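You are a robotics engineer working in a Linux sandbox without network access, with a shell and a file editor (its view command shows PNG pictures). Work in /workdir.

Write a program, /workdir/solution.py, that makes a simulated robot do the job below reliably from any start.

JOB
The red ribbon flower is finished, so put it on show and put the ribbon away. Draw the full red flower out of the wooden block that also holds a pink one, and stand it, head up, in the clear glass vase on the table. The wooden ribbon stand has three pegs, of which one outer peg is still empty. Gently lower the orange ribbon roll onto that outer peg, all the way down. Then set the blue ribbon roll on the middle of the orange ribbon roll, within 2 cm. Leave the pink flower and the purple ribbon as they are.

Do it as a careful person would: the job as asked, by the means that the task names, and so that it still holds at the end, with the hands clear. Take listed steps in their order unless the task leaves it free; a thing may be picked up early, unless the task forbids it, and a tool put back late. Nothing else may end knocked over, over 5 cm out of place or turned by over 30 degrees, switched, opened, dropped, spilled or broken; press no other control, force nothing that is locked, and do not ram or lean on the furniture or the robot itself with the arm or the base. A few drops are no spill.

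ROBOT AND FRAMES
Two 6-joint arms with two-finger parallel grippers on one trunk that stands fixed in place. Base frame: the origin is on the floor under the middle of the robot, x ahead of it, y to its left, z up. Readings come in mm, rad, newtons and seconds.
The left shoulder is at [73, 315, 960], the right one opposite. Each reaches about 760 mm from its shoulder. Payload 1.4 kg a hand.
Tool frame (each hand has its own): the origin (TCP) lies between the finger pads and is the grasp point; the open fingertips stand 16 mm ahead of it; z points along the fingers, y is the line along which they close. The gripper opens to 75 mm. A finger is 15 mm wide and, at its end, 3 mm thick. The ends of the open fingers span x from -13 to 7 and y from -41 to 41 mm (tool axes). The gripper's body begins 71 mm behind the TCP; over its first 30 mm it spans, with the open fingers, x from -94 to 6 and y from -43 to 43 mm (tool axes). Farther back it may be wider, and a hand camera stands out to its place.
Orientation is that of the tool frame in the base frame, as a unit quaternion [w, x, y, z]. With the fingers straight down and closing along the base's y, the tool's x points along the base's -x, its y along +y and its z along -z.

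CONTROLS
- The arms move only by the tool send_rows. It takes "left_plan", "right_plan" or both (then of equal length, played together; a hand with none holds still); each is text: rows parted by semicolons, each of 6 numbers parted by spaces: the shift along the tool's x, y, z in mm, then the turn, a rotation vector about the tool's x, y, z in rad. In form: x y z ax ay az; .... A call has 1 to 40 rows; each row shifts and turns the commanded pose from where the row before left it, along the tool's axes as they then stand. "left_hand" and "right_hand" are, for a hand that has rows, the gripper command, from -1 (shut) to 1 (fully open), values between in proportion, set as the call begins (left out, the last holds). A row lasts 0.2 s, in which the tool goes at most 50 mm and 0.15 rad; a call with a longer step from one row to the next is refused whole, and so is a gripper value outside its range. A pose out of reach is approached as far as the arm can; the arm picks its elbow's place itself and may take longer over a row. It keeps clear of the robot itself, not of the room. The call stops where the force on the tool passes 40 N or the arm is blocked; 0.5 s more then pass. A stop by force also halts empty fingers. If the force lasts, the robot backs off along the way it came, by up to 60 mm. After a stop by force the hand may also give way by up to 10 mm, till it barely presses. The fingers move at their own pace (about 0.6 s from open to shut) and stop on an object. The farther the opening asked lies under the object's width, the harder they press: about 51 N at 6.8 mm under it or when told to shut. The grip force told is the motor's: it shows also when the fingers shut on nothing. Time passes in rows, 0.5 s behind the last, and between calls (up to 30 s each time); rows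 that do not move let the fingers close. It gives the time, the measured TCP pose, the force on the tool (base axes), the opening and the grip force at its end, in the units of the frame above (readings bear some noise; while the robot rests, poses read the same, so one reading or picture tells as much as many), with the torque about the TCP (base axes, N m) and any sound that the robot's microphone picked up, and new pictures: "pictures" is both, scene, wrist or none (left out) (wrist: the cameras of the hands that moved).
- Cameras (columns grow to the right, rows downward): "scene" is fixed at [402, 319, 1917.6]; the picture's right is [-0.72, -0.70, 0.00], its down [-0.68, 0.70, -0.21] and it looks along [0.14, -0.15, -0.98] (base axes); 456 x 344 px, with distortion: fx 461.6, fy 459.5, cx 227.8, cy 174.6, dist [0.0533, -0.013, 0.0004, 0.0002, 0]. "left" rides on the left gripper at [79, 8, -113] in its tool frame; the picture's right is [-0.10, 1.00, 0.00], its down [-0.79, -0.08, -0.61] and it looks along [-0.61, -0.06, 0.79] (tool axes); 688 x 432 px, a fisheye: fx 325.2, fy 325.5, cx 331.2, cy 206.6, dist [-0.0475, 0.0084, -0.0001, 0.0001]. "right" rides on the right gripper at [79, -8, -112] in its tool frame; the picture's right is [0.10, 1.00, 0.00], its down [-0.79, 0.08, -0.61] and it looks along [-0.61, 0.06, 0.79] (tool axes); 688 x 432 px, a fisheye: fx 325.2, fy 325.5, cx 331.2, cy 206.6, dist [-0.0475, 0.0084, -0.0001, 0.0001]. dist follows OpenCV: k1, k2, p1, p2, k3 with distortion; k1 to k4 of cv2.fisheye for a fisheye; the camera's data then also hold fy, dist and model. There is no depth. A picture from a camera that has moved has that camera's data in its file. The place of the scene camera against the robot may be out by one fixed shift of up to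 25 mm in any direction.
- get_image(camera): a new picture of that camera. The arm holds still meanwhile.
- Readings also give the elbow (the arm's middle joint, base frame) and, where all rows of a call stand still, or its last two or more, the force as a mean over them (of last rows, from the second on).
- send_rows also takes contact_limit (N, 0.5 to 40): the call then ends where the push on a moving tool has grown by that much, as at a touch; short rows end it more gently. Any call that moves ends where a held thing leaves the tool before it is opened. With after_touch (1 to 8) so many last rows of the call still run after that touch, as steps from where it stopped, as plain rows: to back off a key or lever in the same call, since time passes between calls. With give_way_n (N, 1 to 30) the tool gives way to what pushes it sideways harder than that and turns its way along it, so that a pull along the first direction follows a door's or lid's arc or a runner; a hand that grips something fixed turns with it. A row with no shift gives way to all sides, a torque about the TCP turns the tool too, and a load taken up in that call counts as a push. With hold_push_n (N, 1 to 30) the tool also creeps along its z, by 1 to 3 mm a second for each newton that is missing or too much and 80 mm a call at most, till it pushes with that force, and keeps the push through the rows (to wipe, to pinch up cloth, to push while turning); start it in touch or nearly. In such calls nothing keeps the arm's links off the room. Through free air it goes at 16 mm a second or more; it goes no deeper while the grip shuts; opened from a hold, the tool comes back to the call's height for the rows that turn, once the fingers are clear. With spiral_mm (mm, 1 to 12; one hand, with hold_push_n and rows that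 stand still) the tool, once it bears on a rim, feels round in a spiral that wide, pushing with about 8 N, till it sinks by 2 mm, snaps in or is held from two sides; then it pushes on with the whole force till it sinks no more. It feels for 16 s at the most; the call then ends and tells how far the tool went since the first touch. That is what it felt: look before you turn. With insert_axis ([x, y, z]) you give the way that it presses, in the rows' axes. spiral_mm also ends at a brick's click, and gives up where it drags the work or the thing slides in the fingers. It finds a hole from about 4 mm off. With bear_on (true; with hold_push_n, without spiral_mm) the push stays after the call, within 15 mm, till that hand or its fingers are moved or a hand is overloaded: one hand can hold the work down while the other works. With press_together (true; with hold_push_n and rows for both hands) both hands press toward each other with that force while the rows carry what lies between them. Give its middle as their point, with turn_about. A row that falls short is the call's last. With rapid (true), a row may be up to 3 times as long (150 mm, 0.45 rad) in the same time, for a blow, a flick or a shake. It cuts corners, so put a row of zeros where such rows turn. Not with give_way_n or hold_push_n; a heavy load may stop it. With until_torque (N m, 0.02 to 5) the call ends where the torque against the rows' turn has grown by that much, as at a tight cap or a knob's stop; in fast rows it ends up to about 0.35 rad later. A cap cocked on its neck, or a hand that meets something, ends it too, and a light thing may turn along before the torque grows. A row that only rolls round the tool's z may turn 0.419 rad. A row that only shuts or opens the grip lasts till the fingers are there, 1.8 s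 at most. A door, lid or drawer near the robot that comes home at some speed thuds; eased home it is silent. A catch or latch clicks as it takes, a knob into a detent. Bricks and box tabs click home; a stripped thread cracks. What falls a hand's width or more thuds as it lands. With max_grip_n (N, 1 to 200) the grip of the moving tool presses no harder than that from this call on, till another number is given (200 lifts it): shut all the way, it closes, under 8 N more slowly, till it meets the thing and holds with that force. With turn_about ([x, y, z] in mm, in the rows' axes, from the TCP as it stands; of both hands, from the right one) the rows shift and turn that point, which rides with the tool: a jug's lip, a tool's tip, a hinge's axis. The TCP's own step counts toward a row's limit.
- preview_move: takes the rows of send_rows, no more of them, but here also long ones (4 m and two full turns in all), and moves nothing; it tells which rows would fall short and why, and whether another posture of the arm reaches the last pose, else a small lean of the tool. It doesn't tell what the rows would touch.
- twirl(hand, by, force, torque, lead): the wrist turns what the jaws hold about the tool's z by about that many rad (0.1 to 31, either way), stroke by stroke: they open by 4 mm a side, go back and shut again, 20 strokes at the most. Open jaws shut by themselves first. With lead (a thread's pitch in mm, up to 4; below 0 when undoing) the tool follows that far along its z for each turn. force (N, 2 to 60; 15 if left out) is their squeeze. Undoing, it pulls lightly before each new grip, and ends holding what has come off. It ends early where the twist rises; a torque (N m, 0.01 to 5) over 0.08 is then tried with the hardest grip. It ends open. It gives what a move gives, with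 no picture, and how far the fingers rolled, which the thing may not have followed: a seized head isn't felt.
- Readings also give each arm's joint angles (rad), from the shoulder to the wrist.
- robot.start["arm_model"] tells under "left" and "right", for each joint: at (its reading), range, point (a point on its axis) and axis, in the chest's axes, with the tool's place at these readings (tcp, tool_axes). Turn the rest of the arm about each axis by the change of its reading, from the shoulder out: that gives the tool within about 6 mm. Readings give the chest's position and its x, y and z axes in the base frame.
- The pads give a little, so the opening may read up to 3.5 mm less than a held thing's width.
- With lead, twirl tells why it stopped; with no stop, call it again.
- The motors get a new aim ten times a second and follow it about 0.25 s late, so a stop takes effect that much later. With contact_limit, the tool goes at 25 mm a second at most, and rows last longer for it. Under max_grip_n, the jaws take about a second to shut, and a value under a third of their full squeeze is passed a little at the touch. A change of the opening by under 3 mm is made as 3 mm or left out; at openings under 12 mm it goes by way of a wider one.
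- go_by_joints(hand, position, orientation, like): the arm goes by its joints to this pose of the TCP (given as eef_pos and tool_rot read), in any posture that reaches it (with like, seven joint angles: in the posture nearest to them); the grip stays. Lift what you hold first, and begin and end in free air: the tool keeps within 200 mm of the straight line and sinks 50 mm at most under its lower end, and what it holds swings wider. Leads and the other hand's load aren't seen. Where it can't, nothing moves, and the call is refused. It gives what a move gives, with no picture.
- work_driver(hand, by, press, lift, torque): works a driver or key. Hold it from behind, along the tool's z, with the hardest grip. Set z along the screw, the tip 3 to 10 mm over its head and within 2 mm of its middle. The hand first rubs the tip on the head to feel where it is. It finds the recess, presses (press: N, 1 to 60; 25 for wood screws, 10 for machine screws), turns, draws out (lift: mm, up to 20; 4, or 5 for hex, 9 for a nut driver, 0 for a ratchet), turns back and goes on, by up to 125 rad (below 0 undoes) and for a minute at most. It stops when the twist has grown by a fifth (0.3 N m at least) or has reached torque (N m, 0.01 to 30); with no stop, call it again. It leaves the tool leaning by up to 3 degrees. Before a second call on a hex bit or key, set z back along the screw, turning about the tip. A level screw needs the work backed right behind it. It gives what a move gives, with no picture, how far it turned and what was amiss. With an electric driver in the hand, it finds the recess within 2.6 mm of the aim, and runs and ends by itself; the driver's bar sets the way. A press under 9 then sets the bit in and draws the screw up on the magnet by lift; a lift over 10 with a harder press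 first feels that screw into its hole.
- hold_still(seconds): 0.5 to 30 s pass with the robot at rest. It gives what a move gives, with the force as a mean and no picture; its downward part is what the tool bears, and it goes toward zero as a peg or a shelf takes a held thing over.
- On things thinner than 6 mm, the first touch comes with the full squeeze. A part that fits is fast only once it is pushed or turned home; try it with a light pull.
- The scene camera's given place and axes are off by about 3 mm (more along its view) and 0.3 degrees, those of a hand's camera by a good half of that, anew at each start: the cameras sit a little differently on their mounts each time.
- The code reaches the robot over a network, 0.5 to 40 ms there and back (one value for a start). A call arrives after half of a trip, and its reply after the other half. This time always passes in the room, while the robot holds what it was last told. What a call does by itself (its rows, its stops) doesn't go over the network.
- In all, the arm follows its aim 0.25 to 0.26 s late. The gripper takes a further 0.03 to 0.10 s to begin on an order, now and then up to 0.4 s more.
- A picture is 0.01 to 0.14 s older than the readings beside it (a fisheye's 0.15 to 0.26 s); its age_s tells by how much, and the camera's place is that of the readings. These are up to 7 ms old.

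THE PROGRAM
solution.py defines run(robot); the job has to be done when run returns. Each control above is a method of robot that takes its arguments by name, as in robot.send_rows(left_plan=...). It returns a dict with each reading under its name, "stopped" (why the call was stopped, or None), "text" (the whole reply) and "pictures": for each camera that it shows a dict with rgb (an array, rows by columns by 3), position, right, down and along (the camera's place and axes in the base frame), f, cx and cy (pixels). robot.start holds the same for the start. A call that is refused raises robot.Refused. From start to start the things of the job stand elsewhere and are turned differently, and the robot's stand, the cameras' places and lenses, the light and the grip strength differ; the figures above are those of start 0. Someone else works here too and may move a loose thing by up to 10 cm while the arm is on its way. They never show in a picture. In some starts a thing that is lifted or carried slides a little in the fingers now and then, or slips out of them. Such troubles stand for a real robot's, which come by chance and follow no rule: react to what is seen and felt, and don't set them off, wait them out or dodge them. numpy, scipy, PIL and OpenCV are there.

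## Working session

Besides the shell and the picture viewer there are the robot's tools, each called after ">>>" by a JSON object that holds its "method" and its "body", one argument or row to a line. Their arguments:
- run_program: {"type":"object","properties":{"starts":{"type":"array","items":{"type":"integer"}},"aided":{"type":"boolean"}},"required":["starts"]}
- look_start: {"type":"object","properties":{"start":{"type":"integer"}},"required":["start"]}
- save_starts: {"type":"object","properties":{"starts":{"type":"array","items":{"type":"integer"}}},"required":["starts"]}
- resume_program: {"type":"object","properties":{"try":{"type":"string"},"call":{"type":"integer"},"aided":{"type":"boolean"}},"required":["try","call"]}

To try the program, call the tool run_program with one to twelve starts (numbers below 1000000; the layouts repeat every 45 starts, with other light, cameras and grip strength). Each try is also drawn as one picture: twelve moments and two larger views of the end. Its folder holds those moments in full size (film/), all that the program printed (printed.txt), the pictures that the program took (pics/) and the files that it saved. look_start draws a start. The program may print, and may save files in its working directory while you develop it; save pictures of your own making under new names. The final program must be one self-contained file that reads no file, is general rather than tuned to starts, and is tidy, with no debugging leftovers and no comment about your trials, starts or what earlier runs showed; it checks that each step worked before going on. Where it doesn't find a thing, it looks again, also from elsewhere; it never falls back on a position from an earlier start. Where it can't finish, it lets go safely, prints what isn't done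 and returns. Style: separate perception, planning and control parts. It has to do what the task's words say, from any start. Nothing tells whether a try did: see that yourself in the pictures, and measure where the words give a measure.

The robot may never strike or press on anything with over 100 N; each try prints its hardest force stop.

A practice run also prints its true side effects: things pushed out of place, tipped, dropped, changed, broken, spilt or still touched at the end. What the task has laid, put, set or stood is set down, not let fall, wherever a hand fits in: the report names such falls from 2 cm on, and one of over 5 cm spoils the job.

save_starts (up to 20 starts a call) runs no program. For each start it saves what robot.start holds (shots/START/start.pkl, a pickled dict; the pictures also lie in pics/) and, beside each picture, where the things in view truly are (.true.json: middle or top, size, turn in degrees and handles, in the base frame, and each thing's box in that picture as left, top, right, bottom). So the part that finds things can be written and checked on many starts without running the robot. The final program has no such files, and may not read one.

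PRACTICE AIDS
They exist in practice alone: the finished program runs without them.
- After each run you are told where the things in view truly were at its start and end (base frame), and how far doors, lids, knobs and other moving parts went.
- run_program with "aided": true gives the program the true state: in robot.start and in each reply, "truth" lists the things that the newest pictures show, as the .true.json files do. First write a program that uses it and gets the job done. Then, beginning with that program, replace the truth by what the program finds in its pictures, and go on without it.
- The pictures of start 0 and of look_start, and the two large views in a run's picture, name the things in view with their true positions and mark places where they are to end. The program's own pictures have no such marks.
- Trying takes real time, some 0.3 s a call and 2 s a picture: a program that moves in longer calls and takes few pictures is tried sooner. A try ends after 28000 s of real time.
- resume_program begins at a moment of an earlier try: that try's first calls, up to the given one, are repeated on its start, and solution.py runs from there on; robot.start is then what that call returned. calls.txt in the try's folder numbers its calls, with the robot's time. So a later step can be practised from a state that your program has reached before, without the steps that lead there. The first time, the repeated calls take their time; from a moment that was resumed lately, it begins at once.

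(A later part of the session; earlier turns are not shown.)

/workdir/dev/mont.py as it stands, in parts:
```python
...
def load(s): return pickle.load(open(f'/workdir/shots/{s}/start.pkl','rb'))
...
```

```bash
cd /workdir; cat > dev/tr.py <<'E'
import json,pickle,numpy as np
for s in range(60):
    t=json.load(open(f'shots/{s}/pics/000_scene.true.json'))['things']
    d=pickle.load(open(f'shots/{s}/start.pkl','rb'))
    out=[]
    pet=[x['centre'] for x in t if x['name']=='glued petal']
    for x in t:
        if x['name']=='glued petal': continue
        c=x.get('centre',x.get('top'))
        if 'size' not in x: out.append(str(x)[:200]); continue
        out.append(f"{x['name'].split()[-1][:4]}({c[0]:.0f},{c[1]:.0f},{c[2]:.0f}|{x['size'][0]:.0f}|{x['yaw']:.0f})")
    print(s,' '.join(sorted(out)),'cam',np.round(d['pictures']['scene']['position']).astype(int), np.round(d['left_eef_pos']).astype(int),np.round(d['right_eef_pos']).astype(int))
E
python3 dev/tr.py
```

```text
0 flow(521,480,868|23|-90) flow(671,480,868|23|-90) peg(680,35,776|64|-90) roll(544,133,772|57|-34) roll(576,-68,772|54|-24) vase(564,234,825|75|-84) cam [ 402  319 1918] [261 591 896] [ 400 -300  886]
1 flow(421,180,868|23|-90) flow(571,180,868|23|-90) peg(580,-265,776|64|-90) roll(483,-111,772|57|-130) roll(483,-401,772|54|-131) vase(522,49,825|75|7) cam [ 462 -148 1854] [397 300 886] [ 398 -299  885]
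2 flow(621,330,868|23|-90) peg(630,-115,776|64|-90) roll(458,-218,772|54|-93) roll(496,25,772|57|95) stan(550,330,785|80|-90) vase(641,175,825|75|-75) {'name': 'ribbon end', 'centre': [483.0, -219.0, 773.0], 'corners': [[486.0, -197.0, 785.0], [475.0, -188.0, 760.0], [464.0, -245.0, 760.0], [478.0, -240.0, 760.0]], 'top_z': 785.0, 'own_corners': [[4 cam [ 344   52 1799] [309 302 887] [ 398 -301  884]
3 flow(471,230,868|23|-90) flow(621,230,868|23|-90) peg(630,-215,776|64|-90) roll(506,-80,772|57|-158) roll(530,-298,772|54|159) vase(631,123,825|75|-15) {'name': 'ribbon end', 'centre': [522.0, -321.0, 773.0], 'corners': [[554.0, -323.0, 760.0], [502.0, -295.0, 760.0], [503.0, -310.0, 760.0], [541.0, -331.0, 785.0]], 'top_z': 785.0, 'own_corners': [[5 cam [  97  195 2086] [302 302 886] [ 398 -301  884]
4 flow(371,330,868|23|-90) flow(521,330,868|23|-90) peg(530,-115,776|64|-90) roll(374,12,772|57|-75) roll(487,-242,772|54|167) vase(551,219,825|75|145) {'name': 'ribbon end', 'centre': [482.0, -266.0, 773.0], 'corners': [[514.0, -264.0, 760.0], [459.0, -244.0, 760.0], [462.0, -258.0, 760.0], [503.0, -273.0, 785.0]], 'top_z': 785.0, 'own_corners': [[4 cam [ 497   36 1884] [309 548 892] [ 398 -303  884]
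5 flow(371,130,868|23|-90) flow(521,130,868|23|-90) peg(530,-315,776|64|-90) roll(364,-237,772|57|-8) roll(406,-371,772|54|114) stan(530,-230,807|260|-90) vase(485,7,825|75|132) {'name': 'ribbon end', 'centre': [384.0, -382.0, 773.0], 'corners': [[405.0, -406.0, 760.0], [388.0, -349.0, 760.0], [379.0, -360.0, 760.0], [391.0, -403.0, 785.0]], 'top_z': 785.0, 'own_corners': [[3 {'name': 'ribbon end', 'centre': [388.0, -223.0, 773.0], 'corners': [[393.0, -241.0, 760.0], [379.0, -207.0, 760.0], [378.0, -207.0, 785.0], [393.0, -241.0, 760.0]], 'top_z': 785.0, 'own_corners': [[3 cam [ 168   71 1822] [398 303 886] [ 399 -303  884]
6 flow(521,380,868|23|-90) flow(671,380,868|23|-90) peg(680,-65,776|64|-90) roll(577,-138,772|54|-9) roll(591,74,772|57|-2) vase(524,219,825|75|127) {'name': 'ribbon end', 'centre': [580.0, -114.0, 773.0], 'corners': [[601.0, -121.0, 760.0], [559.0, -108.0, 785.0], [549.0, -118.0, 760.0], [605.0, -135.0, 760.0]], 'top_z': 785.0, 'own_corners': [[6 cam [ 526   20 1905] [291 566 879] [ 396 -297  884]
7 flow(521,280,868|23|-90) flow(671,280,868|23|-90) peg(680,-165,776|64|-90) roll(518,-164,772|54|-110) roll(542,-53,772|57|-91) vase(668,173,825|75|162) {'name': 'ribbon end', 'centre': [541.0, -172.0, 773.0], 'corners': [[551.0, -152.0, 785.0], [543.0, -140.0, 760.0], [516.0, -192.0, 760.0], [530.0, -191.0, 760.0]], 'top_z': 785.0, 'own_corners': [[5 cam [ 280   33 1762] [308 300 885] [ 397 -299  885]
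8 flow(471,130,868|23|-90) flow(621,130,868|23|-90) peg(630,-315,776|64|-90) roll(506,-223,772|57|-162) roll(542,-447,772|54|-27) vase(622,17,825|75|-159) {'name': 'ribbon end', 'centre': [490.0, -246.0, 773.0], 'corners': [[506.0, -256.0, 785.0], [478.0, -232.0, 760.0], [478.0, -232.0, 760.0], [506.0, -256.0, 760.0]], 'top_z': 785.0, 'own_corners': [[4 cam [ 690 -156 1851] [394 303 888] [ 397 -303  884]
9 flow(521,280,868|23|-90) flow(671,280,868|23|-90) peg(680,-165,776|64|-90) roll(539,-279,772|54|-99) roll(580,-87,772|57|179) vase(531,92,825|75|10) {'name': 'ribbon end', 'centre': [563.0, -282.0, 773.0], 'corners': [[569.0, -261.0, 785.0], [559.0, -250.0, 760.0], [542.0, -307.0, 760.0], [556.0, -303.0, 760.0]], 'top_z': 785.0, 'own_corners': [[5 cam [ 370  214 1761] [306 302 884] [ 394 -297  884]
10 flow(421,480,868|23|-90) flow(571,480,868|23|-90) peg(580,35,776|64|-90) roll(411,110,772|57|133) roll(422,-107,772|54|-124) vase(491,365,825|75|-8) {'name': 'ribbon end', 'centre': [443.0, -120.0, 773.0], 'corners': [[457.0, -104.0, 785.0], [452.0, -90.0, 760.0], [413.0, -134.0, 760.0], [427.0, -136.0, 760.0]], 'top_z': 785.0, 'own_corners': [[41 cam [ 681 -149 2191] [237 604 888] [ 394 -300  884]
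11 flow(371,330,868|23|-90) flow(521,330,868|23|-90) peg(530,-115,776|64|-90) roll(358,-15,772|57|-40) roll(369,-235,772|54|64) vase(465,178,825|75|41) {'name': 'ribbon end', 'centre': [346.0, -225.0, 773.0], 'corners': [[374.0, -207.0, 760.0], [359.0, -207.0, 760.0], [335.0, -244.0, 785.0], [342.0, -257.0, 760.0]], 'top_z': 785.0, 'own_corners': [[3 cam [ 126  -90 1824] [317 548 896] [ 398 -303  885]
12 flow(521,280,868|23|-90) flow(671,280,868|23|-90) peg(680,-165,776|64|-90) roll(534,-72,772|57|163) roll(565,-242,772|54|-66) vase(557,133,825|75|-107) {'name': 'ribbon end', 'centre': [508.0, -82.0, 773.0], 'corners': [[516.0, -99.0, 785.0], [506.0, -64.0, 760.0], [506.0, -64.0, 779.0], [515.0, -99.0, 760.0]], 'top_z': 785.0, 'own_corners': [[506.0, {'name': 'ribbon end', 'centre': [587.0, -231.0, 773.0], 'corners': [[593.0, -252.0, 760.0], [580.0, -210.0, 785.0], [566.0, -207.0, 760.0], [583.0, -264.0, 760.0]], 'top_z': 785.0, 'own_corners': [[5 cam [ 409 -178 1768] [307 300 885] [ 397 -298  884]
13 flow(521,280,868|23|-90) flow(671,280,868|23|-90) peg(680,-165,776|64|-90) roll(541,-77,772|57|-128) roll(586,-196,772|54|135) vase(564,55,825|75|-112) {'name': 'ribbon end', 'centre': [569.0, -214.0, 773.0], 'corners': [[597.0, -229.0, 760.0], [562.0, -182.0, 760.0], [557.0, -196.0, 760.0], [583.0, -231.0, 785.0]], 'top_z': 785.0, 'own_corners': [[5 cam [ 572   34 1794] [306 302 885] [ 397 -300  884]
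14 flow(521,280,868|23|-90) flow(671,280,868|23|-90) peg(680,-165,776|64|-90) roll(548,-244,772|54|-43) roll(549,-55,772|57|32) vase(581,121,825|75|31) {'name': 'ribbon end', 'centre': [564.0, -225.0, 773.0], 'corners': [[577.0, -243.0, 760.0], [550.0, -209.0, 785.0], [535.0, -211.0, 760.0], [573.0, -257.0, 760.0]], 'top_z': 785.0, 'own_corners': [[5 cam [ 526 -193 1773] [308 299 885] [ 397 -300  884]
15 flow(421,280,868|23|-90) flow(571,280,868|23|-90) peg(580,-165,776|64|-90) roll(423,-234,772|54|46) roll(480,-18,772|57|145) vase(547,161,825|75|-169) {'name': 'ribbon end', 'centre': [405.0, -217.0, 773.0], 'corners': [[436.0, -209.0, 760.0], [423.0, -205.0, 760.0], [388.0, -231.0, 785.0], [390.0, -246.0, 760.0]], 'top_z': 785.0, 'own_corners': [[4 cam [ 175   -2 1791] [379 407 885] [ 398 -298  884]
16 flow(371,330,868|23|-90) flow(521,330,868|23|-90) peg(530,-115,776|64|-90) roll(365,-233,772|54|-7) roll(392,32,772|57|-17) vase(424,230,825|75|-84) {'name': 'ribbon end', 'centre': [367.0, -208.0, 773.0], 'corners': [[388.0, -215.0, 760.0], [346.0, -203.0, 785.0], [336.0, -214.0, 760.0], [393.0, -229.0, 760.0]], 'top_z': 785.0, 'own_corners': [[3 cam [ 390  -50 1853] [307 556 889] [ 398 -297  884]
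17 flow(371,330,868|23|-90) flow(521,330,868|23|-90) peg(530,-115,776|64|-90) roll(383,-93,772|57|-94) roll(448,-258,772|54|60) vase(471,213,825|75|-50) {'name': 'ribbon end', 'centre': [399.0, -116.0, 773.0], 'corners': [[414.0, -105.0, 760.0], [414.0, -105.0, 785.0], [381.0, -122.0, 760.0], [381.0, -122.0, 760.0]], 'top_z': 785.0, 'own_corners': [[3 {'name': 'ribbon end', 'centre': [426.0, -246.0, 773.0], 'corners': [[455.0, -231.0, 760.0], [440.0, -230.0, 760.0], [413.0, -264.0, 785.0], [419.0, -278.0, 760.0]], 'top_z': 785.0, 'own_corners': [[4 cam [ 218  200 1892] [327 538 892] [ 398 -300  884]
18 flow(421,280,868|23|-90) flow(571,280,868|23|-90) peg(580,-165,776|64|-90) roll(481,-59,772|57|-63) roll(486,-186,772|54|-164) vase(433,82,825|75|-96) {'name': 'ribbon end', 'centre': [493.0, -210.0, 773.0], 'corners': [[515.0, -206.0, 785.0], [520.0, -192.0, 760.0], [462.0, -201.0, 760.0], [472.0, -212.0, 760.0]], 'top_z': 785.0, 'own_corners': [[4 cam [ 157  -71 1773] [379 409 886] [ 397 -300  884]
19 flow(421,280,868|23|-90) flow(571,280,868|23|-90) peg(580,-165,776|64|-90) roll(420,-127,772|54|-163) roll(456,-30,772|57|107) vase(554,158,825|75|152) cam [ 241  172 1799] [378 408 886] [ 398 -301  885]
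20 flow(421,180,868|23|-90) flow(571,180,868|23|-90) peg(580,-265,776|64|-90) roll(437,-181,772|57|-41) roll(481,-284,772|54|-101) vase(429,-37,825|75|-77) {'name': 'ribbon end', 'centre': [505.0, -288.0, 773.0], 'corners': [[512.0, -267.0, 785.0], [502.0, -256.0, 760.0], [483.0, -312.0, 760.0], [497.0, -308.0, 760.0]], 'top_z': 785.0, 'own_corners': [[4 cam [ 159  -77 1806] [399 300 885] [ 399 -303  885]
21 flow(321,280,868|23|-90) flow(471,280,868|23|-90) peg(480,-165,776|64|-90) roll(319,-178,772|54|65) roll(336,-55,772|57|60) stan(400,280,785|80|-90) vase(353,169,825|75|131) cam [ 320 -226 1774] [379 410 886] [ 395 -297  884]
22 flow(321,280,868|23|-90) flow(471,280,868|23|-90) peg(480,-165,776|64|-90) roll(344,-163,772|57|100) roll(377,-292,772|54|24) vase(390,182,825|75|-79) {'name': 'ribbon end', 'centre': [366.0, -270.0, 773.0], 'corners': [[399.0, -274.0, 760.0], [388.0, -264.0, 760.0], [346.0, -277.0, 785.0], [342.0, -291.0, 760.0]], 'top_z': 785.0, 'own_corners': [[3 cam [ 242   24 1858] [379 412 886] [ 396 -297  884]
23 flow(421,280,868|23|-90) flow(571,280,868|23|-90) peg(580,-165,776|64|-90) roll(455,-204,772|54|15) roll(486,-85,772|57|22) vase(458,150,825|75|-41) {'name': 'ribbon end', 'centre': [448.0, -180.0, 773.0], 'corners': [[479.0, -190.0, 760.0], [470.0, -179.0, 760.0], [426.0, -184.0, 785.0], [421.0, -197.0, 760.0]], 'top_z': 785.0, 'own_corners': [[4 cam [ 220  298 1752] [379 408 885] [ 398 -299  884]
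24 flow(471,230,868|23|-90) flow(621,230,868|23|-90) peg(630,-215,776|64|-90) roll(464,-71,772|57|-132) roll(503,-268,772|54|107) vase(548,123,825|75|25) {'name': 'ribbon end', 'centre': [480.0, -276.0, 773.0], 'corners': [[498.0, -302.0, 760.0], [488.0, -244.0, 760.0], [477.0, -254.0, 760.0], [484.0, -297.0, 785.0]], 'top_z': 785.0, 'own_corners': [[4 cam [ 191  206 2127] [306 303 885] [ 398 -303  884]
25 flow(521,280,868|23|-90) flow(671,280,868|23|-90) peg(680,-165,776|64|-90) roll(511,-140,772|57|124) roll(582,-251,772|54|170) vase(526,105,825|75|61) {'name': 'ribbon end', 'centre': [484.0, -132.0, 773.0], 'corners': [[495.0, -116.0, 760.0], [495.0, -116.0, 779.0], [479.0, -149.0, 760.0], [480.0, -150.0, 785.0]], 'top_z': 785.0, 'own_corners': [[4 {'name': 'ribbon end', 'centre': [578.0, -275.0, 773.0], 'corners': [[610.0, -272.0, 760.0], [554.0, -254.0, 760.0], [558.0, -268.0, 760.0], [599.0, -281.0, 785.0]], 'top_z': 785.0, 'own_corners': [[5 cam [ 385 -265 1744] [307 298 885] [ 399 -300  884]
26 flow(521,380,868|23|-90) flow(671,380,868|23|-90) peg(680,-65,776|64|-90) roll(529,-185,772|54|151) roll(564,27,772|57|167) vase(572,154,825|75|-28) {'name': 'ribbon end', 'centre': [518.0, -207.0, 773.0], 'corners': [[549.0, -214.0, 760.0], [502.0, -179.0, 760.0], [501.0, -193.0, 760.0], [536.0, -219.0, 785.0]], 'top_z': 785.0, 'own_corners': [[5 cam [ 250   42 1871] [303 557 870] [ 398 -301  884]
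27 flow(471,330,868|23|-90) flow(621,330,868|23|-90) peg(630,-115,776|64|-90) roll(473,-230,772|54|137) roll(522,-100,772|57|-32) stan(550,330,785|80|-90) vase(667,235,825|75|178) {'name': 'ribbon end', 'centre': [457.0, -249.0, 773.0], 'corners': [[486.0, -263.0, 766.0], [448.0, -217.0, 760.0], [444.0, -231.0, 760.0], [471.0, -265.0, 785.0]], 'top_z': 785.0, 'own_corners': [[4 {'name': 'ribbon end', 'centre': [550.0, -97.0, 773.0], 'corners': [[547.0, -116.0, 779.0], [547.0, -79.0, 760.0], [547.0, -79.0, 785.0], [547.0, -116.0, 760.0]], 'top_z': 785.0, 'own_corners': [[547. cam [ 206  200 1736] [306 301 885] [ 398 -301  884]
28 flow(471,230,868|23|-90) flow(621,230,868|23|-90) peg(630,-215,776|64|-90) roll(466,-171,772|57|-155) roll(478,-293,772|54|26) vase(615,76,825|75|62) {'name': 'ribbon end', 'centre': [453.0, -196.0, 773.0], 'corners': [[470.0, -204.0, 785.0], [440.0, -183.0, 760.0], [440.0, -183.0, 760.0], [470.0, -204.0, 760.0]], 'top_z': 785.0, 'own_corners': [[4 {'name': 'ribbon end', 'centre': [466.0, -271.0, 773.0], 'corners': [[499.0, -274.0, 760.0], [487.0, -265.0, 760.0], [446.0, -279.0, 785.0], [443.0, -293.0, 760.0]], 'top_z': 785.0, 'own_corners': [[4 cam [ 623  -85 1788] [302 300 885] [ 398 -300  885]
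29 flow(371,330,868|23|-90) flow(521,330,868|23|-90) peg(530,-115,776|64|-90) roll(364,1,772|57|-162) roll(393,-98,772|54|65) vase(561,200,825|75|169) {'name': 'ribbon end', 'centre': [370.0, -88.0, 773.0], 'corners': [[398.0, -70.0, 760.0], [383.0, -70.0, 760.0], [359.0, -107.0, 785.0], [366.0, -120.0, 760.0]], 'top_z': 785.0, 'own_corners': [[398. {'name': 'sponge', 'centre': [645.0, -280.0, 776.0], 'corners': [[681.0, -320.0, 763.0], [668.0, -231.0, 763.0], [609.0, -240.0, 777.0], [622.0, -329.0, 789.0]], 'top_z': 792.0, 'box': [319, 101, 363, cam [  61  140 1819] [292 567 885] [ 398 -300  885]
30 flow(521,280,868|23|-90) flow(671,280,868|23|-90) peg(680,-165,776|64|-90) roll(547,-51,772|57|170) roll(613,-282,772|54|-22) vase(540,52,825|75|-54) cam [ 188 -119 1755] [308 302 885] [ 397 -300  884]
31 flow(521,280,868|23|-90) flow(671,280,868|23|-90) peg(680,-165,776|64|-90) roll(514,-211,772|54|148) roll(542,-41,772|57|56) stan(600,280,785|80|-90) vase(667,166,825|75|136) {'name': 'ribbon end', 'centre': [501.0, -232.0, 773.0], 'corners': [[532.0, -241.0, 760.0], [487.0, -203.0, 760.0], [485.0, -217.0, 760.0], [519.0, -246.0, 785.0]], 'top_z': 785.0, 'own_corners': [[4 cam [ 304 -106 1760] [308 299 885] [ 398 -299  884]
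32 flow(371,330,868|23|-90) flow(521,330,868|23|-90) peg(530,-115,776|64|-90) roll(402,0,772|57|6) roll(417,-149,772|54|101) stan(450,330,785|80|-90) vase(450,166,825|75|52) cam [ 107 -132 1736] [379 411 870] [ 398 -301  885]
33 flow(471,330,868|23|-90) flow(621,330,868|23|-90) peg(630,-115,776|64|-90) roll(491,-258,772|54|-60) roll(516,-35,772|57|-5) vase(537,215,825|75|-106) {'name': 'ribbon end', 'centre': [512.0, -245.0, 773.0], 'corners': [[520.0, -266.0, 760.0], [503.0, -225.0, 785.0], [488.0, -223.0, 760.0], [511.0, -278.0, 760.0]], 'top_z': 785.0, 'own_corners': [[5 cam [ 639  -96 1778] [306 301 885] [ 398 -301  884]
34 flow(521,280,868|23|-90) flow(671,280,868|23|-90) peg(680,-165,776|64|-90) roll(514,-217,772|54|-76) roll(536,-55,772|57|-143) vase(617,160,825|75|-45) {'name': 'ribbon end', 'centre': [529.0, -82.0, 773.0], 'corners': [[547.0, -86.0, 785.0], [513.0, -73.0, 760.0], [513.0, -73.0, 760.0], [547.0, -86.0, 760.0]], 'top_z': 785.0, 'own_corners': [[513.0, {'name': 'ribbon end', 'centre': [538.0, -210.0, 773.0], 'corners': [[539.0, -232.0, 760.0], [534.0, -189.0, 785.0], [521.0, -183.0, 760.0], [528.0, -241.0, 760.0]], 'top_z': 785.0, 'own_corners': [[5 cam [ 298  -58 1769] [307 302 885] [ 395 -300  884]
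35 flow(428,287,868|23|-109) flow(571,280,868|23|-90) peg(580,-165,776|64|-90) roll(407,-263,772|54|-17) roll(443,-150,772|57|-156) vase(578,139,825|75|100) {'name': 'ribbon end', 'centre': [413.0, -239.0, 773.0], 'corners': [[433.0, -249.0, 760.0], [393.0, -231.0, 785.0], [381.0, -239.0, 760.0], [435.0, -264.0, 760.0]], 'top_z': 785.0, 'own_corners': [[4 cam [ 302   74 1830] [380 409 887] [ 396 -297  884]
36 flow(521,280,868|23|-90) flow(671,280,868|23|-90) peg(680,-165,776|64|-90) roll(530,-272,772|54|-95) roll(572,-115,772|57|164) vase(516,103,825|75|-84) {'name': 'ribbon end', 'centre': [555.0, -274.0, 773.0], 'corners': [[559.0, -252.0, 785.0], [548.0, -242.0, 760.0], [535.0, -300.0, 760.0], [549.0, -295.0, 760.0]], 'top_z': 785.0, 'own_corners': [[5 cam [ 414  -58 1790] [307 300 885] [ 399 -299  884]
37 flow(371,330,868|23|-90) flow(521,330,868|23|-90) peg(530,-115,776|64|-90) roll(394,-12,772|57|-90) roll(466,-235,772|54|18) vase(407,166,825|75|20) {'name': 'ribbon end', 'centre': [458.0, -212.0, 773.0], 'corners': [[489.0, -219.0, 760.0], [479.0, -209.0, 760.0], [436.0, -216.0, 785.0], [431.0, -230.0, 760.0]], 'top_z': 785.0, 'own_corners': [[4 cam [ 287   97 1888] [316 543 886] [ 399 -303  885]
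38 flow(371,330,868|23|-90) flow(521,330,868|23|-90) peg(530,-115,776|64|-90) roll(415,-87,772|54|-164) roll(443,5,772|57|-94) vase(426,190,825|75|-26) {'name': 'ribbon end', 'centre': [423.0, -110.0, 773.0], 'corners': [[444.0, -106.0, 785.0], [449.0, -93.0, 760.0], [391.0, -102.0, 760.0], [401.0, -113.0, 760.0]], 'top_z': 785.0, 'own_corners': [[39 {'name': 'sponge', 'centre': [645.0, -280.0, 776.0], 'corners': [[681.0, -320.0, 763.0], [668.0, -231.0, 763.0], [609.0, -240.0, 777.0], [622.0, -329.0, 789.0]], 'top_z': 792.0, 'box': [313, 66, 357,  cam [ 124  171 1839] [297 562 882] [ 397 -298  884]
39 flow(371,230,868|23|-90) flow(521,230,868|23|-90) peg(530,-215,776|64|-90) roll(391,-214,772|54|154) roll(437,-118,772|57|108) vase(463,87,825|75|0) {'name': 'ribbon end', 'centre': [381.0, -236.0, 773.0], 'corners': [[412.0, -242.0, 760.0], [363.0, -209.0, 760.0], [363.0, -223.0, 760.0], [399.0, -248.0, 785.0]], 'top_z': 785.0, 'own_corners': [[3 cam [ 251 -161 1816] [379 409 886] [ 397 -301  884]
40 flow(421,280,868|23|-90) flow(571,280,868|23|-90) peg(580,-165,776|64|-90) roll(432,-150,772|54|133) roll(446,-42,772|57|149) vase(567,143,825|75|-112) {'name': 'ribbon end', 'centre': [414.0, -167.0, 773.0], 'corners': [[442.0, -184.0, 760.0], [408.0, -135.0, 760.0], [403.0, -149.0, 760.0], [427.0, -185.0, 785.0]], 'top_z': 785.0, 'own_corners': [[4 cam [ 169  -79 1774] [378 406 885] [ 398 -298  884]
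41 flow(471,230,868|23|-90) flow(621,230,868|23|-90) peg(630,-215,776|64|-90) roll(495,-145,772|57|170) roll(545,-280,772|54|-3) vase(510,120,825|75|-14) {'name': 'ribbon end', 'centre': [470.0, -158.0, 773.0], 'corners': [[480.0, -174.0, 785.0], [466.0, -140.0, 760.0], [466.0, -140.0, 779.0], [479.0, -174.0, 760.0]], 'top_z': 785.0, 'own_corners': [[4 {'name': 'ribbon end', 'centre': [546.0, -255.0, 773.0], 'corners': [[567.0, -260.0, 760.0], [524.0, -252.0, 785.0], [514.0, -263.0, 760.0], [572.0, -274.0, 760.0]], 'top_z': 785.0, 'own_corners': [[5 cam [ 409   64 1808] [308 300 885] [ 397 -301  884]
42 flow(421,380,868|23|-90) flow(571,380,868|23|-90) peg(580,-65,776|64|-90) roll(417,84,772|57|141) roll(534,-195,772|54|-43) vase(448,264,825|75|-32) {'name': 'ribbon end', 'centre': [550.0, -177.0, 773.0], 'corners': [[563.0, -194.0, 760.0], [536.0, -160.0, 785.0], [522.0, -162.0, 760.0], [559.0, -208.0, 760.0]], 'top_z': 785.0, 'own_corners': [[5 cam [ 218  -92 1840] [284 576 876] [ 396 -301  884]
43 flow(471,230,868|23|-90) flow(621,230,868|23|-90) peg(630,-215,776|64|-90) roll(478,-168,772|54|-53) roll(540,-86,772|57|10) vase(622,101,825|75|-160) {'name': 'ribbon end', 'centre': [497.0, -153.0, 773.0], 'corners': [[507.0, -172.0, 760.0], [486.0, -134.0, 785.0], [471.0, -134.0, 760.0], [500.0, -185.0, 760.0]], 'top_z': 785.0, 'own_corners': [[5 cam [ 492 -107 1808] [305 301 886] [ 399 -300  884]
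44 flow(371,330,868|23|-90) flow(521,330,868|23|-90) peg(530,-115,776|64|-90) roll(369,-228,772|54|-132) roll(375,-1,772|57|-146) vase(374,117,825|75|108) {'name': 'ribbon end', 'centre': [388.0, -244.0, 773.0], 'corners': [[404.0, -229.0, 785.0], [401.0, -215.0, 760.0], [357.0, -253.0, 760.0], [371.0, -257.0, 760.0]], 'top_z': 785.0, 'own_corners': [[3 cam [ 188  147 1852] [322 543 893] [ 398 -303  885]
45 flow(521,480,868|23|-90) flow(671,480,868|23|-90) peg(680,35,776|64|-90) roll(544,133,772|57|-34) roll(576,-68,772|54|-24) vase(564,234,825|75|-84) cam [ 343  170 1925] [261 591 895] [ 400 -298  885]
46 flow(421,180,868|23|-90) flow(571,180,868|23|-90) peg(580,-265,776|64|-90) roll(483,-111,772|57|-130) roll(483,-401,772|54|-131) vase(522,49,825|75|7) cam [ 577 -278 1820] [397 303 885] [ 397 -303  884]
47 flow(621,330,868|23|-90) peg(630,-115,776|64|-90) roll(458,-218,772|54|-93) roll(496,25,772|57|95) stan(550,330,785|80|-90) vase(641,175,825|75|-75) {'name': 'ribbon end', 'centre': [483.0, -219.0, 773.0], 'corners': [[486.0, -197.0, 785.0], [475.0, -188.0, 760.0], [464.0, -245.0, 760.0], [478.0, -240.0, 760.0]], 'top_z': 785.0, 'own_corners': [[4 cam [ 196 -182 1740] [309 300 886] [ 398 -302  884]
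48 flow(471,230,868|23|-90) flow(621,230,868|23|-90) peg(630,-215,776|64|-90) roll(506,-80,772|57|-158) roll(530,-298,772|54|159) vase(631,123,825|75|-15) {'name': 'ribbon end', 'centre': [522.0, -321.0, 773.0], 'corners': [[554.0, -323.0, 760.0], [502.0, -295.0, 760.0], [503.0, -310.0, 760.0], [541.0, -331.0, 785.0]], 'top_z': 785.0, 'own_corners': [[5 cam [ 766 -116 1753] [304 302 886] [ 398 -301  884]
49 flow(371,330,868|23|-90) flow(521,330,868|23|-90) peg(530,-115,776|64|-90) roll(374,12,772|57|-75) roll(487,-242,772|54|167) vase(551,219,825|75|145) {'name': 'ribbon end', 'centre': [482.0, -266.0, 773.0], 'corners': [[514.0, -264.0, 760.0], [459.0, -244.0, 760.0], [462.0, -258.0, 760.0], [503.0, -273.0, 785.0]], 'top_z': 785.0, 'own_corners': [[4 cam [ 150  -73 1853] [312 552 893] [ 398 -299  884]
50 flow(371,130,868|23|-90) flow(521,130,868|23|-90) peg(530,-315,776|64|-90) roll(364,-237,772|57|-8) roll(406,-371,772|54|114) stan(530,-230,807|260|-90) vase(485,7,825|75|132) {'name': 'ribbon end', 'centre': [384.0, -382.0, 773.0], 'corners': [[405.0, -406.0, 760.0], [388.0, -349.0, 760.0], [379.0, -360.0, 760.0], [391.0, -403.0, 785.0]], 'top_z': 785.0, 'own_corners': [[3 {'name': 'ribbon end', 'centre': [388.0, -223.0, 773.0], 'corners': [[393.0, -241.0, 760.0], [379.0, -207.0, 760.0], [378.0, -207.0, 785.0], [393.0, -241.0, 760.0]], 'top_z': 785.0, 'own_corners': [[3 cam [ 147  117 1806] [397 298 885] [ 399 -299  885]
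51 flow(521,380,868|23|-90) flow(671,380,868|23|-90) peg(680,-65,776|64|-90) roll(577,-138,772|54|-9) roll(591,74,772|57|-2) vase(524,219,825|75|127) {'name': 'ribbon end', 'centre': [580.0, -114.0, 773.0], 'corners': [[601.0, -121.0, 760.0], [559.0, -108.0, 785.0], [549.0, -118.0, 760.0], [605.0, -135.0, 760.0]], 'top_z': 785.0, 'own_corners': [[6 cam [ 394  -37 1891] [291 565 879] [ 396 -298  884]
52 flow(521,280,868|23|-90) flow(671,280,868|23|-90) peg(680,-165,776|64|-90) roll(518,-164,772|54|-110) roll(542,-53,772|57|-91) vase(668,173,825|75|162) {'name': 'ribbon end', 'centre': [541.0, -172.0, 773.0], 'corners': [[551.0, -152.0, 785.0], [543.0, -140.0, 760.0], [516.0, -192.0, 760.0], [530.0, -191.0, 760.0]], 'top_z': 785.0, 'own_corners': [[5 cam [ 271   32 1759] [308 300 885] [ 397 -299  884]
53 flow(471,130,868|23|-90) flow(621,130,868|23|-90) peg(630,-315,776|64|-90) roll(506,-223,772|57|-162) roll(542,-447,772|54|-27) vase(622,17,825|75|-159) {'name': 'ribbon end', 'centre': [490.0, -246.0, 773.0], 'corners': [[506.0, -256.0, 785.0], [478.0, -232.0, 760.0], [478.0, -232.0, 760.0], [506.0, -256.0, 760.0]], 'top_z': 785.0, 'own_corners': [[4 cam [ 656 -136 1858] [395 300 889] [ 397 -303  885]
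54 flow(521,280,868|23|-90) flow(671,280,868|23|-90) peg(680,-165,776|64|-90) roll(539,-279,772|54|-99) roll(580,-87,772|57|179) vase(531,92,825|75|10) {'name': 'ribbon end', 'centre': [563.0, -282.0, 773.0], 'corners': [[569.0, -261.0, 785.0], [559.0, -250.0, 760.0], [542.0, -307.0, 760.0], [556.0, -303.0, 760.0]], 'top_z': 785.0, 'own_corners': [[5 cam [ 253  -42 1760] [305 298 884] [ 394 -297  884]
55 flow(421,480,868|23|-90) flow(571,481,868|23|-90) peg(580,35,776|64|-90) roll(411,110,772|57|133) roll(422,-107,772|54|-124) vase(491,365,825|75|-8) {'name': 'ribbon end', 'centre': [443.0, -120.0, 773.0], 'corners': [[457.0, -104.0, 785.0], [452.0, -90.0, 760.0], [413.0, -134.0, 760.0], [427.0, -136.0, 760.0]], 'top_z': 785.0, 'own_corners': [[41 cam [ 548  214 1895] [239 601 888] [ 396 -302  884]
56 flow(371,330,868|23|-90) flow(521,330,868|23|-90) peg(530,-115,776|64|-90) roll(358,-15,772|57|-40) roll(369,-235,772|54|64) vase(465,178,825|75|41) {'name': 'ribbon end', 'centre': [346.0, -225.0, 773.0], 'corners': [[374.0, -207.0, 760.0], [359.0, -207.0, 760.0], [335.0, -244.0, 785.0], [342.0, -257.0, 760.0]], 'top_z': 785.0, 'own_corners': [[3 cam [ 267  -57 1856] [317 546 888] [ 398 -299  885]
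57 flow(521,280,868|23|-90) flow(671,280,868|23|-90) peg(680,-165,776|64|-90) roll(534,-72,772|57|163) roll(565,-242,772|54|-66) vase(557,133,825|75|-107) {'name': 'ribbon end', 'centre': [587.0, -231.0, 773.0], 'corners': [[593.0, -252.0, 760.0], [580.0, -210.0, 785.0], [566.0, -207.0, 760.0], [583.0, -264.0, 760.0]], 'top_z': 785.0, 'own_corners': [[5 cam [ 474 -221 1762] [307 302 885] [ 397 -298  884]
58 flow(521,280,868|23|-90) flow(671,280,868|23|-90) peg(680,-165,776|64|-90) roll(541,-77,772|57|-128) roll(586,-196,772|54|135) vase(564,55,825|75|-112) {'name': 'ribbon end', 'centre': [569.0, -214.0, 773.0], 'corners': [[597.0, -229.0, 760.0], [562.0, -182.0, 760.0], [557.0, -196.0, 760.0], [583.0, -231.0, 785.0]], 'top_z': 785.0, 'own_corners': [[5 cam [ 416   31 1792] [307 302 885] [ 397 -300  884]
59 flow(521,280,868|23|-90) flow(671,280,868|23|-90) peg(680,-165,776|64|-90) roll(548,-244,772|54|-43) roll(549,-55,772|57|32) vase(581,121,825|75|31) {'name': 'ribbon end', 'centre': [564.0, -225.0, 773.0], 'corners': [[577.0, -243.0, 760.0], [550.0, -209.0, 785.0], [535.0, -211.0, 760.0], [573.0, -257.0, 760.0]], 'top_z': 785.0, 'own_corners': [[5 cam [ 630   -6 1787] [308 299 885] [ 397 -300  884]
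```

>>> {"method": "look_start", "body": {
  "start": 2
}}

```text
time: 0.0
left_eef_pos: [309.1, 302.4, 886.7]
left_tool_rot: [0.008, 0.0, 1.0, 0.003]
left_wrist_force: [-0.4, -0.3, 0.2]
left_wrist_torque: [0.02, 0.01, -0.01]
left_gripper_width: 75.1
left_grasp_force: 0.1
left_joint angles: [-0.005, 0.134, 0.0, 2.059, 0.932, 1.578, -0.005]
left_elbow: [115.1, 300.0, 1221.9]
right_eef_pos: [398.0, -300.9, 884.2]
right_tool_rot: [0.002, -0.003, 1.0, -0.003]
right_wrist_force: [-0.3, 0.1, 0.6]
right_wrist_torque: [-0.01, -0.01, 0.04]
right_gripper_width: 75.1
right_grasp_force: 0.0
right_joint angles: [0.002, 0.468, 0.0, 1.627, 1.042, 1.578, -0.005]
right_elbow: [198.8, -299.8, 1196.0]
chest position: [-0.1, 0.1, 960.1]
chest axes: [[1.0, 0.0, 0.0], [0.0, 1.0, 0.0], [0.0, 0.0, 1.0]]
pictures: runs/004_start2/pics/000_scene.png, runs/004_start2/pics/000_right.png, runs/004_start2/pics/000_left.png
```

```bash
cd /workdir; python3 - <<'E'
import json,glob
names={}
for f in glob.glob('shots/*/pics/*.true.json'):
    for x in json.load(open(f))['things']:
        names.setdefault(x['name'],[]).append(x)
for k,v in names.items(): print(k,len(v),v[0])
import pickle,numpy as np
for s in range(45):
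    p=pickle.load(open(f'shots/{s}/start.pkl','rb'))['pictures']
    c=p['scene']; print(s,c['rgb'].shape,c['f'],c['along'],c['dist'],p['left']['f'],p['left']['cx'],p['left']['rgb'].shape,p['right']['f'])
E
```

```text
finished flower 354 {'name': 'finished flower', 'centre': [621.0, 230.0, 868.0], 'size': [23.0, 23.0, 193.0], 'yaw': -90.0, 'tilt': 3, 'foot_top_z': [771.0, 965.0], 'box': [110, 196, 126, 217]}
glass vase 180 {'name': 'glass vase', 'centre': [631.0, 123.0, 825.0], 'size': [75.0, 75.0, 130.0], 'yaw': -15.0, 'tilt': 0, 'foot_top_z': [760.0, 890.0], 'box': [140, 175, 169, 212]}
ribbon roll 360 {'name': 'ribbon roll', 'centre': [530.0, -298.0, 772.0], 'size': [54.0, 54.0, 25.0], 'yaw': 159.0, 'tilt': 0, 'foot_top_z': [760.0, 785.0], 'box': [283, 155, 296, 174]}
third ribbon stand peg 180 {'name': 'third ribbon stand peg', 'top': [630.0, -215.0, 776.0], 'size': [64.0, 64.0], 'yaw': -90.0}
glued petal 1593 {'name': 'glued petal', 'centre': [439.0, 233.0, 954.0], 'corners': [[459.0, 231.0, 941.0], [440.0, 244.0, 954.0], [424.0, 235.0, 971.0], [434.0, 223.0, 956.0]], 'top_z': 971.0, 'own_corners': [[446.0, 241.0, 949.0], [431.0, 243.0, 963.0], [429.0, 226.0, 962.0], [445.0, 224.0, 949.0]], 'lies_open': 0.84, 'box': [140, 255, 148, 263]}
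ribbon end 183 {'name': 'ribbon end', 'centre': [522.0, -321.0, 773.0], 'corners': [[554.0, -323.0, 760.0], [502.0, -295.0, 760.0], [503.0, -310.0, 760.0], [541.0, -331.0, 785.0]], 'top_z': 785.0, 'own_corners': [[502.0, -295.0, 760.0], [554.0, -323.0, 760.0], [554.0, -324.0, 785.0], [502.0, -295.0, 785.0]], 'lies_open': 0.14}
ribbon stand 6 {'name': 'ribbon stand', 'centre': [530.0, -230.0, 807.0], 'size': [260.0, 85.0, 95.0], 'yaw': -90.0, 'tilt': 0, 'foot_top_z': [760.0, 855.0], 'box': [193, 112, 280, 185]}
flower stand 18 {'name': 'flower stand', 'centre': [550.0, 330.0, 785.0], 'size': [80.0, 220.0, 50.0], 'yaw': -90.0, 'tilt': 0, 'foot_top_z': [760.0, 810.0], 'box': [82, 191, 146, 261]}
sponge 6 {'name': 'sponge', 'centre': [645.0, -280.0, 776.0], 'corners': [[681.0, -320.0, 763.0], [668.0, -231.0, 763.0], [609.0, -240.0, 777.0], [622.0, -329.0, 789.0]], 'top_z': 792.0, 'box': [319, 101, 363, 135]}
0 (344, 456, 3) 461.6 [ 0.1437 -0.1479 -0.9785] [ 0.0533 -0.013   0.0004  0.0002  0.    ] 325.2 331.2 (432, 688, 3) 325.2
1 (344, 456, 3) 289.1 [ 0.0207  0.1342 -0.9907] [ 0.0533 -0.013   0.0004  0.0002  0.    ] 325.2 331.2 (432, 688, 3) 325.2
2 (344, 456, 3) 397.7 [ 0.1454  0.0054 -0.9894] [ 0.0533 -0.013   0.0004  0.0002  0.    ] 325.2 331.2 (432, 688, 3) 325.2
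3 (344, 456, 3) 463.4 [ 0.3486 -0.2016 -0.9153] [ 0.0533 -0.013   0.0004  0.0002  0.    ] 325.2 331.2 (432, 688, 3) 325.2
4 (344, 456, 3) 378.9 [-0.1253  0.0179 -0.992 ] [ 0.0533 -0.013   0.0004  0.0002  0.    ] 325.2 331.2 (432, 688, 3) 325.2
5 (344, 456, 3) 415.6 [ 0.2704 -0.1933 -0.9431] [ 0.0533 -0.013   0.0004  0.0002  0.    ] 325.2 331.2 (432, 688, 3) 325.2
6 (344, 456, 3) 366.3 [-0.0386  0.1559 -0.987 ] [ 0.0533 -0.013   0.0004  0.0002  0.    ] 325.2 331.2 (432, 688, 3) 325.2
7 (344, 456, 3) 431.5 [ 0.3005 -0.0116 -0.9537] [ 0.0533 -0.013   0.0004  0.0002  0.    ] 325.2 331.2 (432, 688, 3) 325.2
8 (344, 456, 3) 455.0 [-0.2298  0.036  -0.9726] [ 0.0533 -0.013   0.0004  0.0002  0.    ] 325.2 331.2 (432, 688, 3) 325.2
9 (344, 456, 3) 363.4 [ 0.1854 -0.245  -0.9516] [ 0.0533 -0.013   0.0004  0.0002  0.    ] 325.2 331.2 (432, 688, 3) 325.2
10 (344, 456, 3) 463.4 [-0.2372  0.2369 -0.9421] [ 0.0533 -0.013   0.0004  0.0002  0.    ] 325.2 331.2 (432, 688, 3) 325.2
11 (344, 456, 3) 311.5 [ 0.2219  0.1675 -0.9606] [ 0.0533 -0.013   0.0004  0.0002  0.    ] 325.2 331.2 (432, 688, 3) 325.2
12 (344, 456, 3) 312.5 [ 0.1322  0.2518 -0.9587] [ 0.0533 -0.013   0.0004  0.0002  0.    ] 325.2 331.2 (432, 688, 3) 325.2
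13 (344, 456, 3) 362.2 [-0.027   0.0111 -0.9996] [ 0.0533 -0.013   0.0004  0.0002  0.    ] 325.2 331.2 (432, 688, 3) 325.2
14 (344, 456, 3) 360.8 [-0.0502  0.2556 -0.9655] [ 0.0533 -0.013   0.0004  0.0002  0.    ] 325.2 331.2 (432, 688, 3) 325.2
15 (344, 456, 3) 393.4 [ 0.2608  0.0556 -0.9638] [ 0.0533 -0.013   0.0004  0.0002  0.    ] 325.2 331.2 (432, 688, 3) 325.2
16 (344, 456, 3) 372.5 [-0.0927  0.1445 -0.9852] [ 0.0533 -0.013   0.0004  0.0002  0.    ] 325.2 331.2 (432, 688, 3) 325.2
17 (344, 456, 3) 452.5 [ 0.1767 -0.1625 -0.9708] [ 0.0533 -0.013   0.0004  0.0002  0.    ] 325.2 331.2 (432, 688, 3) 325.2
18 (344, 456, 3) 407.3 [ 0.3275  0.1421 -0.9341] [ 0.0533 -0.013   0.0004  0.0002  0.    ] 325.2 331.2 (432, 688, 3) 325.2
19 (344, 456, 3) 416.5 [ 0.2522 -0.1624 -0.954 ] [ 0.0533 -0.013   0.0004  0.0002  0.    ] 325.2 331.2 (432, 688, 3) 325.2
20 (344, 456, 3) 463.4 [ 0.3074  0.0636 -0.9494] [ 0.0533 -0.013   0.0004  0.0002  0.    ] 325.2 331.2 (432, 688, 3) 325.2
21 (344, 456, 3) 404.7 [-0.0589  0.3087 -0.9493] [ 0.0533 -0.013   0.0004  0.0002  0.    ] 325.2 331.2 (432, 688, 3) 325.2
22 (344, 456, 3) 457.9 [ 0.0767 -0.0026 -0.9971] [ 0.0533 -0.013   0.0004  0.0002  0.    ] 325.2 331.2 (432, 688, 3) 325.2
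23 (344, 456, 3) 407.3 [ 0.2715 -0.3371 -0.9014] [ 0.0533 -0.013   0.0004  0.0002  0.    ] 325.2 331.2 (432, 688, 3) 325.2
24 (344, 456, 3) 463.4 [ 0.2553 -0.2042 -0.945 ] [ 0.0533 -0.013   0.0004  0.0002  0.    ] 325.2 331.2 (432, 688, 3) 325.2
25 (344, 456, 3) 331.8 [ 0.1476  0.3653 -0.9191] [ 0.0533 -0.013   0.0004  0.0002  0.    ] 325.2 331.2 (432, 688, 3) 325.2
26 (344, 456, 3) 354.3 [ 0.2275  0.1214 -0.9662] [ 0.0533 -0.013   0.0004  0.0002  0.    ] 325.2 331.2 (432, 688, 3) 325.2
27 (344, 456, 3) 366.5 [ 0.3218 -0.1931 -0.9269] [ 0.0533 -0.013   0.0004  0.0002  0.    ] 325.2 331.2 (432, 688, 3) 325.2
28 (344, 456, 3) 421.2 [-0.172   0.0935 -0.9807] [ 0.0533 -0.013   0.0004  0.0002  0.    ] 325.2 331.2 (432, 688, 3) 325.2
29 (344, 456, 3) 463.4 [ 0.4012 -0.0836 -0.9122] [ 0.0533 -0.013   0.0004  0.0002  0.    ] 325.2 331.2 (432, 688, 3) 325.2
30 (344, 456, 3) 426.8 [ 0.4152  0.1588 -0.8957] [ 0.0533 -0.013   0.0004  0.0002  0.    ] 325.2 331.2 (432, 688, 3) 325.2
31 (344, 456, 3) 316.1 [ 0.2395  0.1539 -0.9586] [ 0.0533 -0.013   0.0004  0.0002  0.    ] 325.2 331.2 (432, 688, 3) 325.2
32 (344, 456, 3) 343.8 [ 0.3283  0.2398 -0.9136] [ 0.0533 -0.013   0.0004  0.0002  0.    ] 325.2 331.2 (432, 688, 3) 325.2
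33 (344, 456, 3) 373.7 [-0.2365  0.1758 -0.9556] [ 0.0533 -0.013   0.0004  0.0002  0.    ] 325.2 331.2 (432, 688, 3) 325.2
34 (344, 456, 3) 334.6 [ 0.2385  0.1055 -0.9654] [ 0.0533 -0.013   0.0004  0.0002  0.    ] 325.2 331.2 (432, 688, 3) 325.2
35 (344, 456, 3) 408.2 [ 0.1587 -0.0875 -0.9834] [ 0.0533 -0.013   0.0004  0.0002  0.    ] 325.2 331.2 (432, 688, 3) 325.2
36 (344, 456, 3) 298.7 [ 0.1051  0.0879 -0.9906] [ 0.0533 -0.013   0.0004  0.0002  0.    ] 325.2 331.2 (432, 688, 3) 325.2
37 (344, 456, 3) 448.2 [ 0.0895 -0.0388 -0.9952] [ 0.0533 -0.013   0.0004  0.0002  0.    ] 325.2 331.2 (432, 688, 3) 325.2
38 (344, 456, 3) 463.4 [ 0.32   -0.1024 -0.9419] [ 0.0533 -0.013   0.0004  0.0002  0.    ] 325.2 331.2 (432, 688, 3) 325.2
39 (344, 456, 3) 355.8 [ 0.17    0.1781 -0.9692] [ 0.0533 -0.013   0.0004  0.0002  0.    ] 325.2 331.2 (432, 688, 3) 325.2
40 (344, 456, 3) 369.1 [ 0.2952  0.1359 -0.9457] [ 0.0533 -0.013   0.0004  0.0002  0.    ] 325.2 331.2 (432, 688, 3) 325.2
41 (344, 456, 3) 355.8 [ 0.0892 -0.0788 -0.9929] [ 0.0533 -0.013   0.0004  0.0002  0.    ] 325.2 331.2 (432, 688, 3) 325.2
42 (344, 456, 3) 356.0 [ 0.2438  0.1993 -0.9491] [ 0.0533 -0.013   0.0004  0.0002  0.    ] 325.2 331.2 (432, 688, 3) 325.2
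43 (344, 456, 3) 375.8 [-0.0431  0.1212 -0.9917] [ 0.0533 -0.013   0.0004  0.0002  0.    ] 325.2 331.2 (432, 688, 3) 325.2
44 (344, 456, 3) 391.3 [ 0.2138 -0.0984 -0.9719] [ 0.0533 -0.013   0.0004  0.0002  0.    ] 325.2 331.2 (432, 688, 3) 325.2
```

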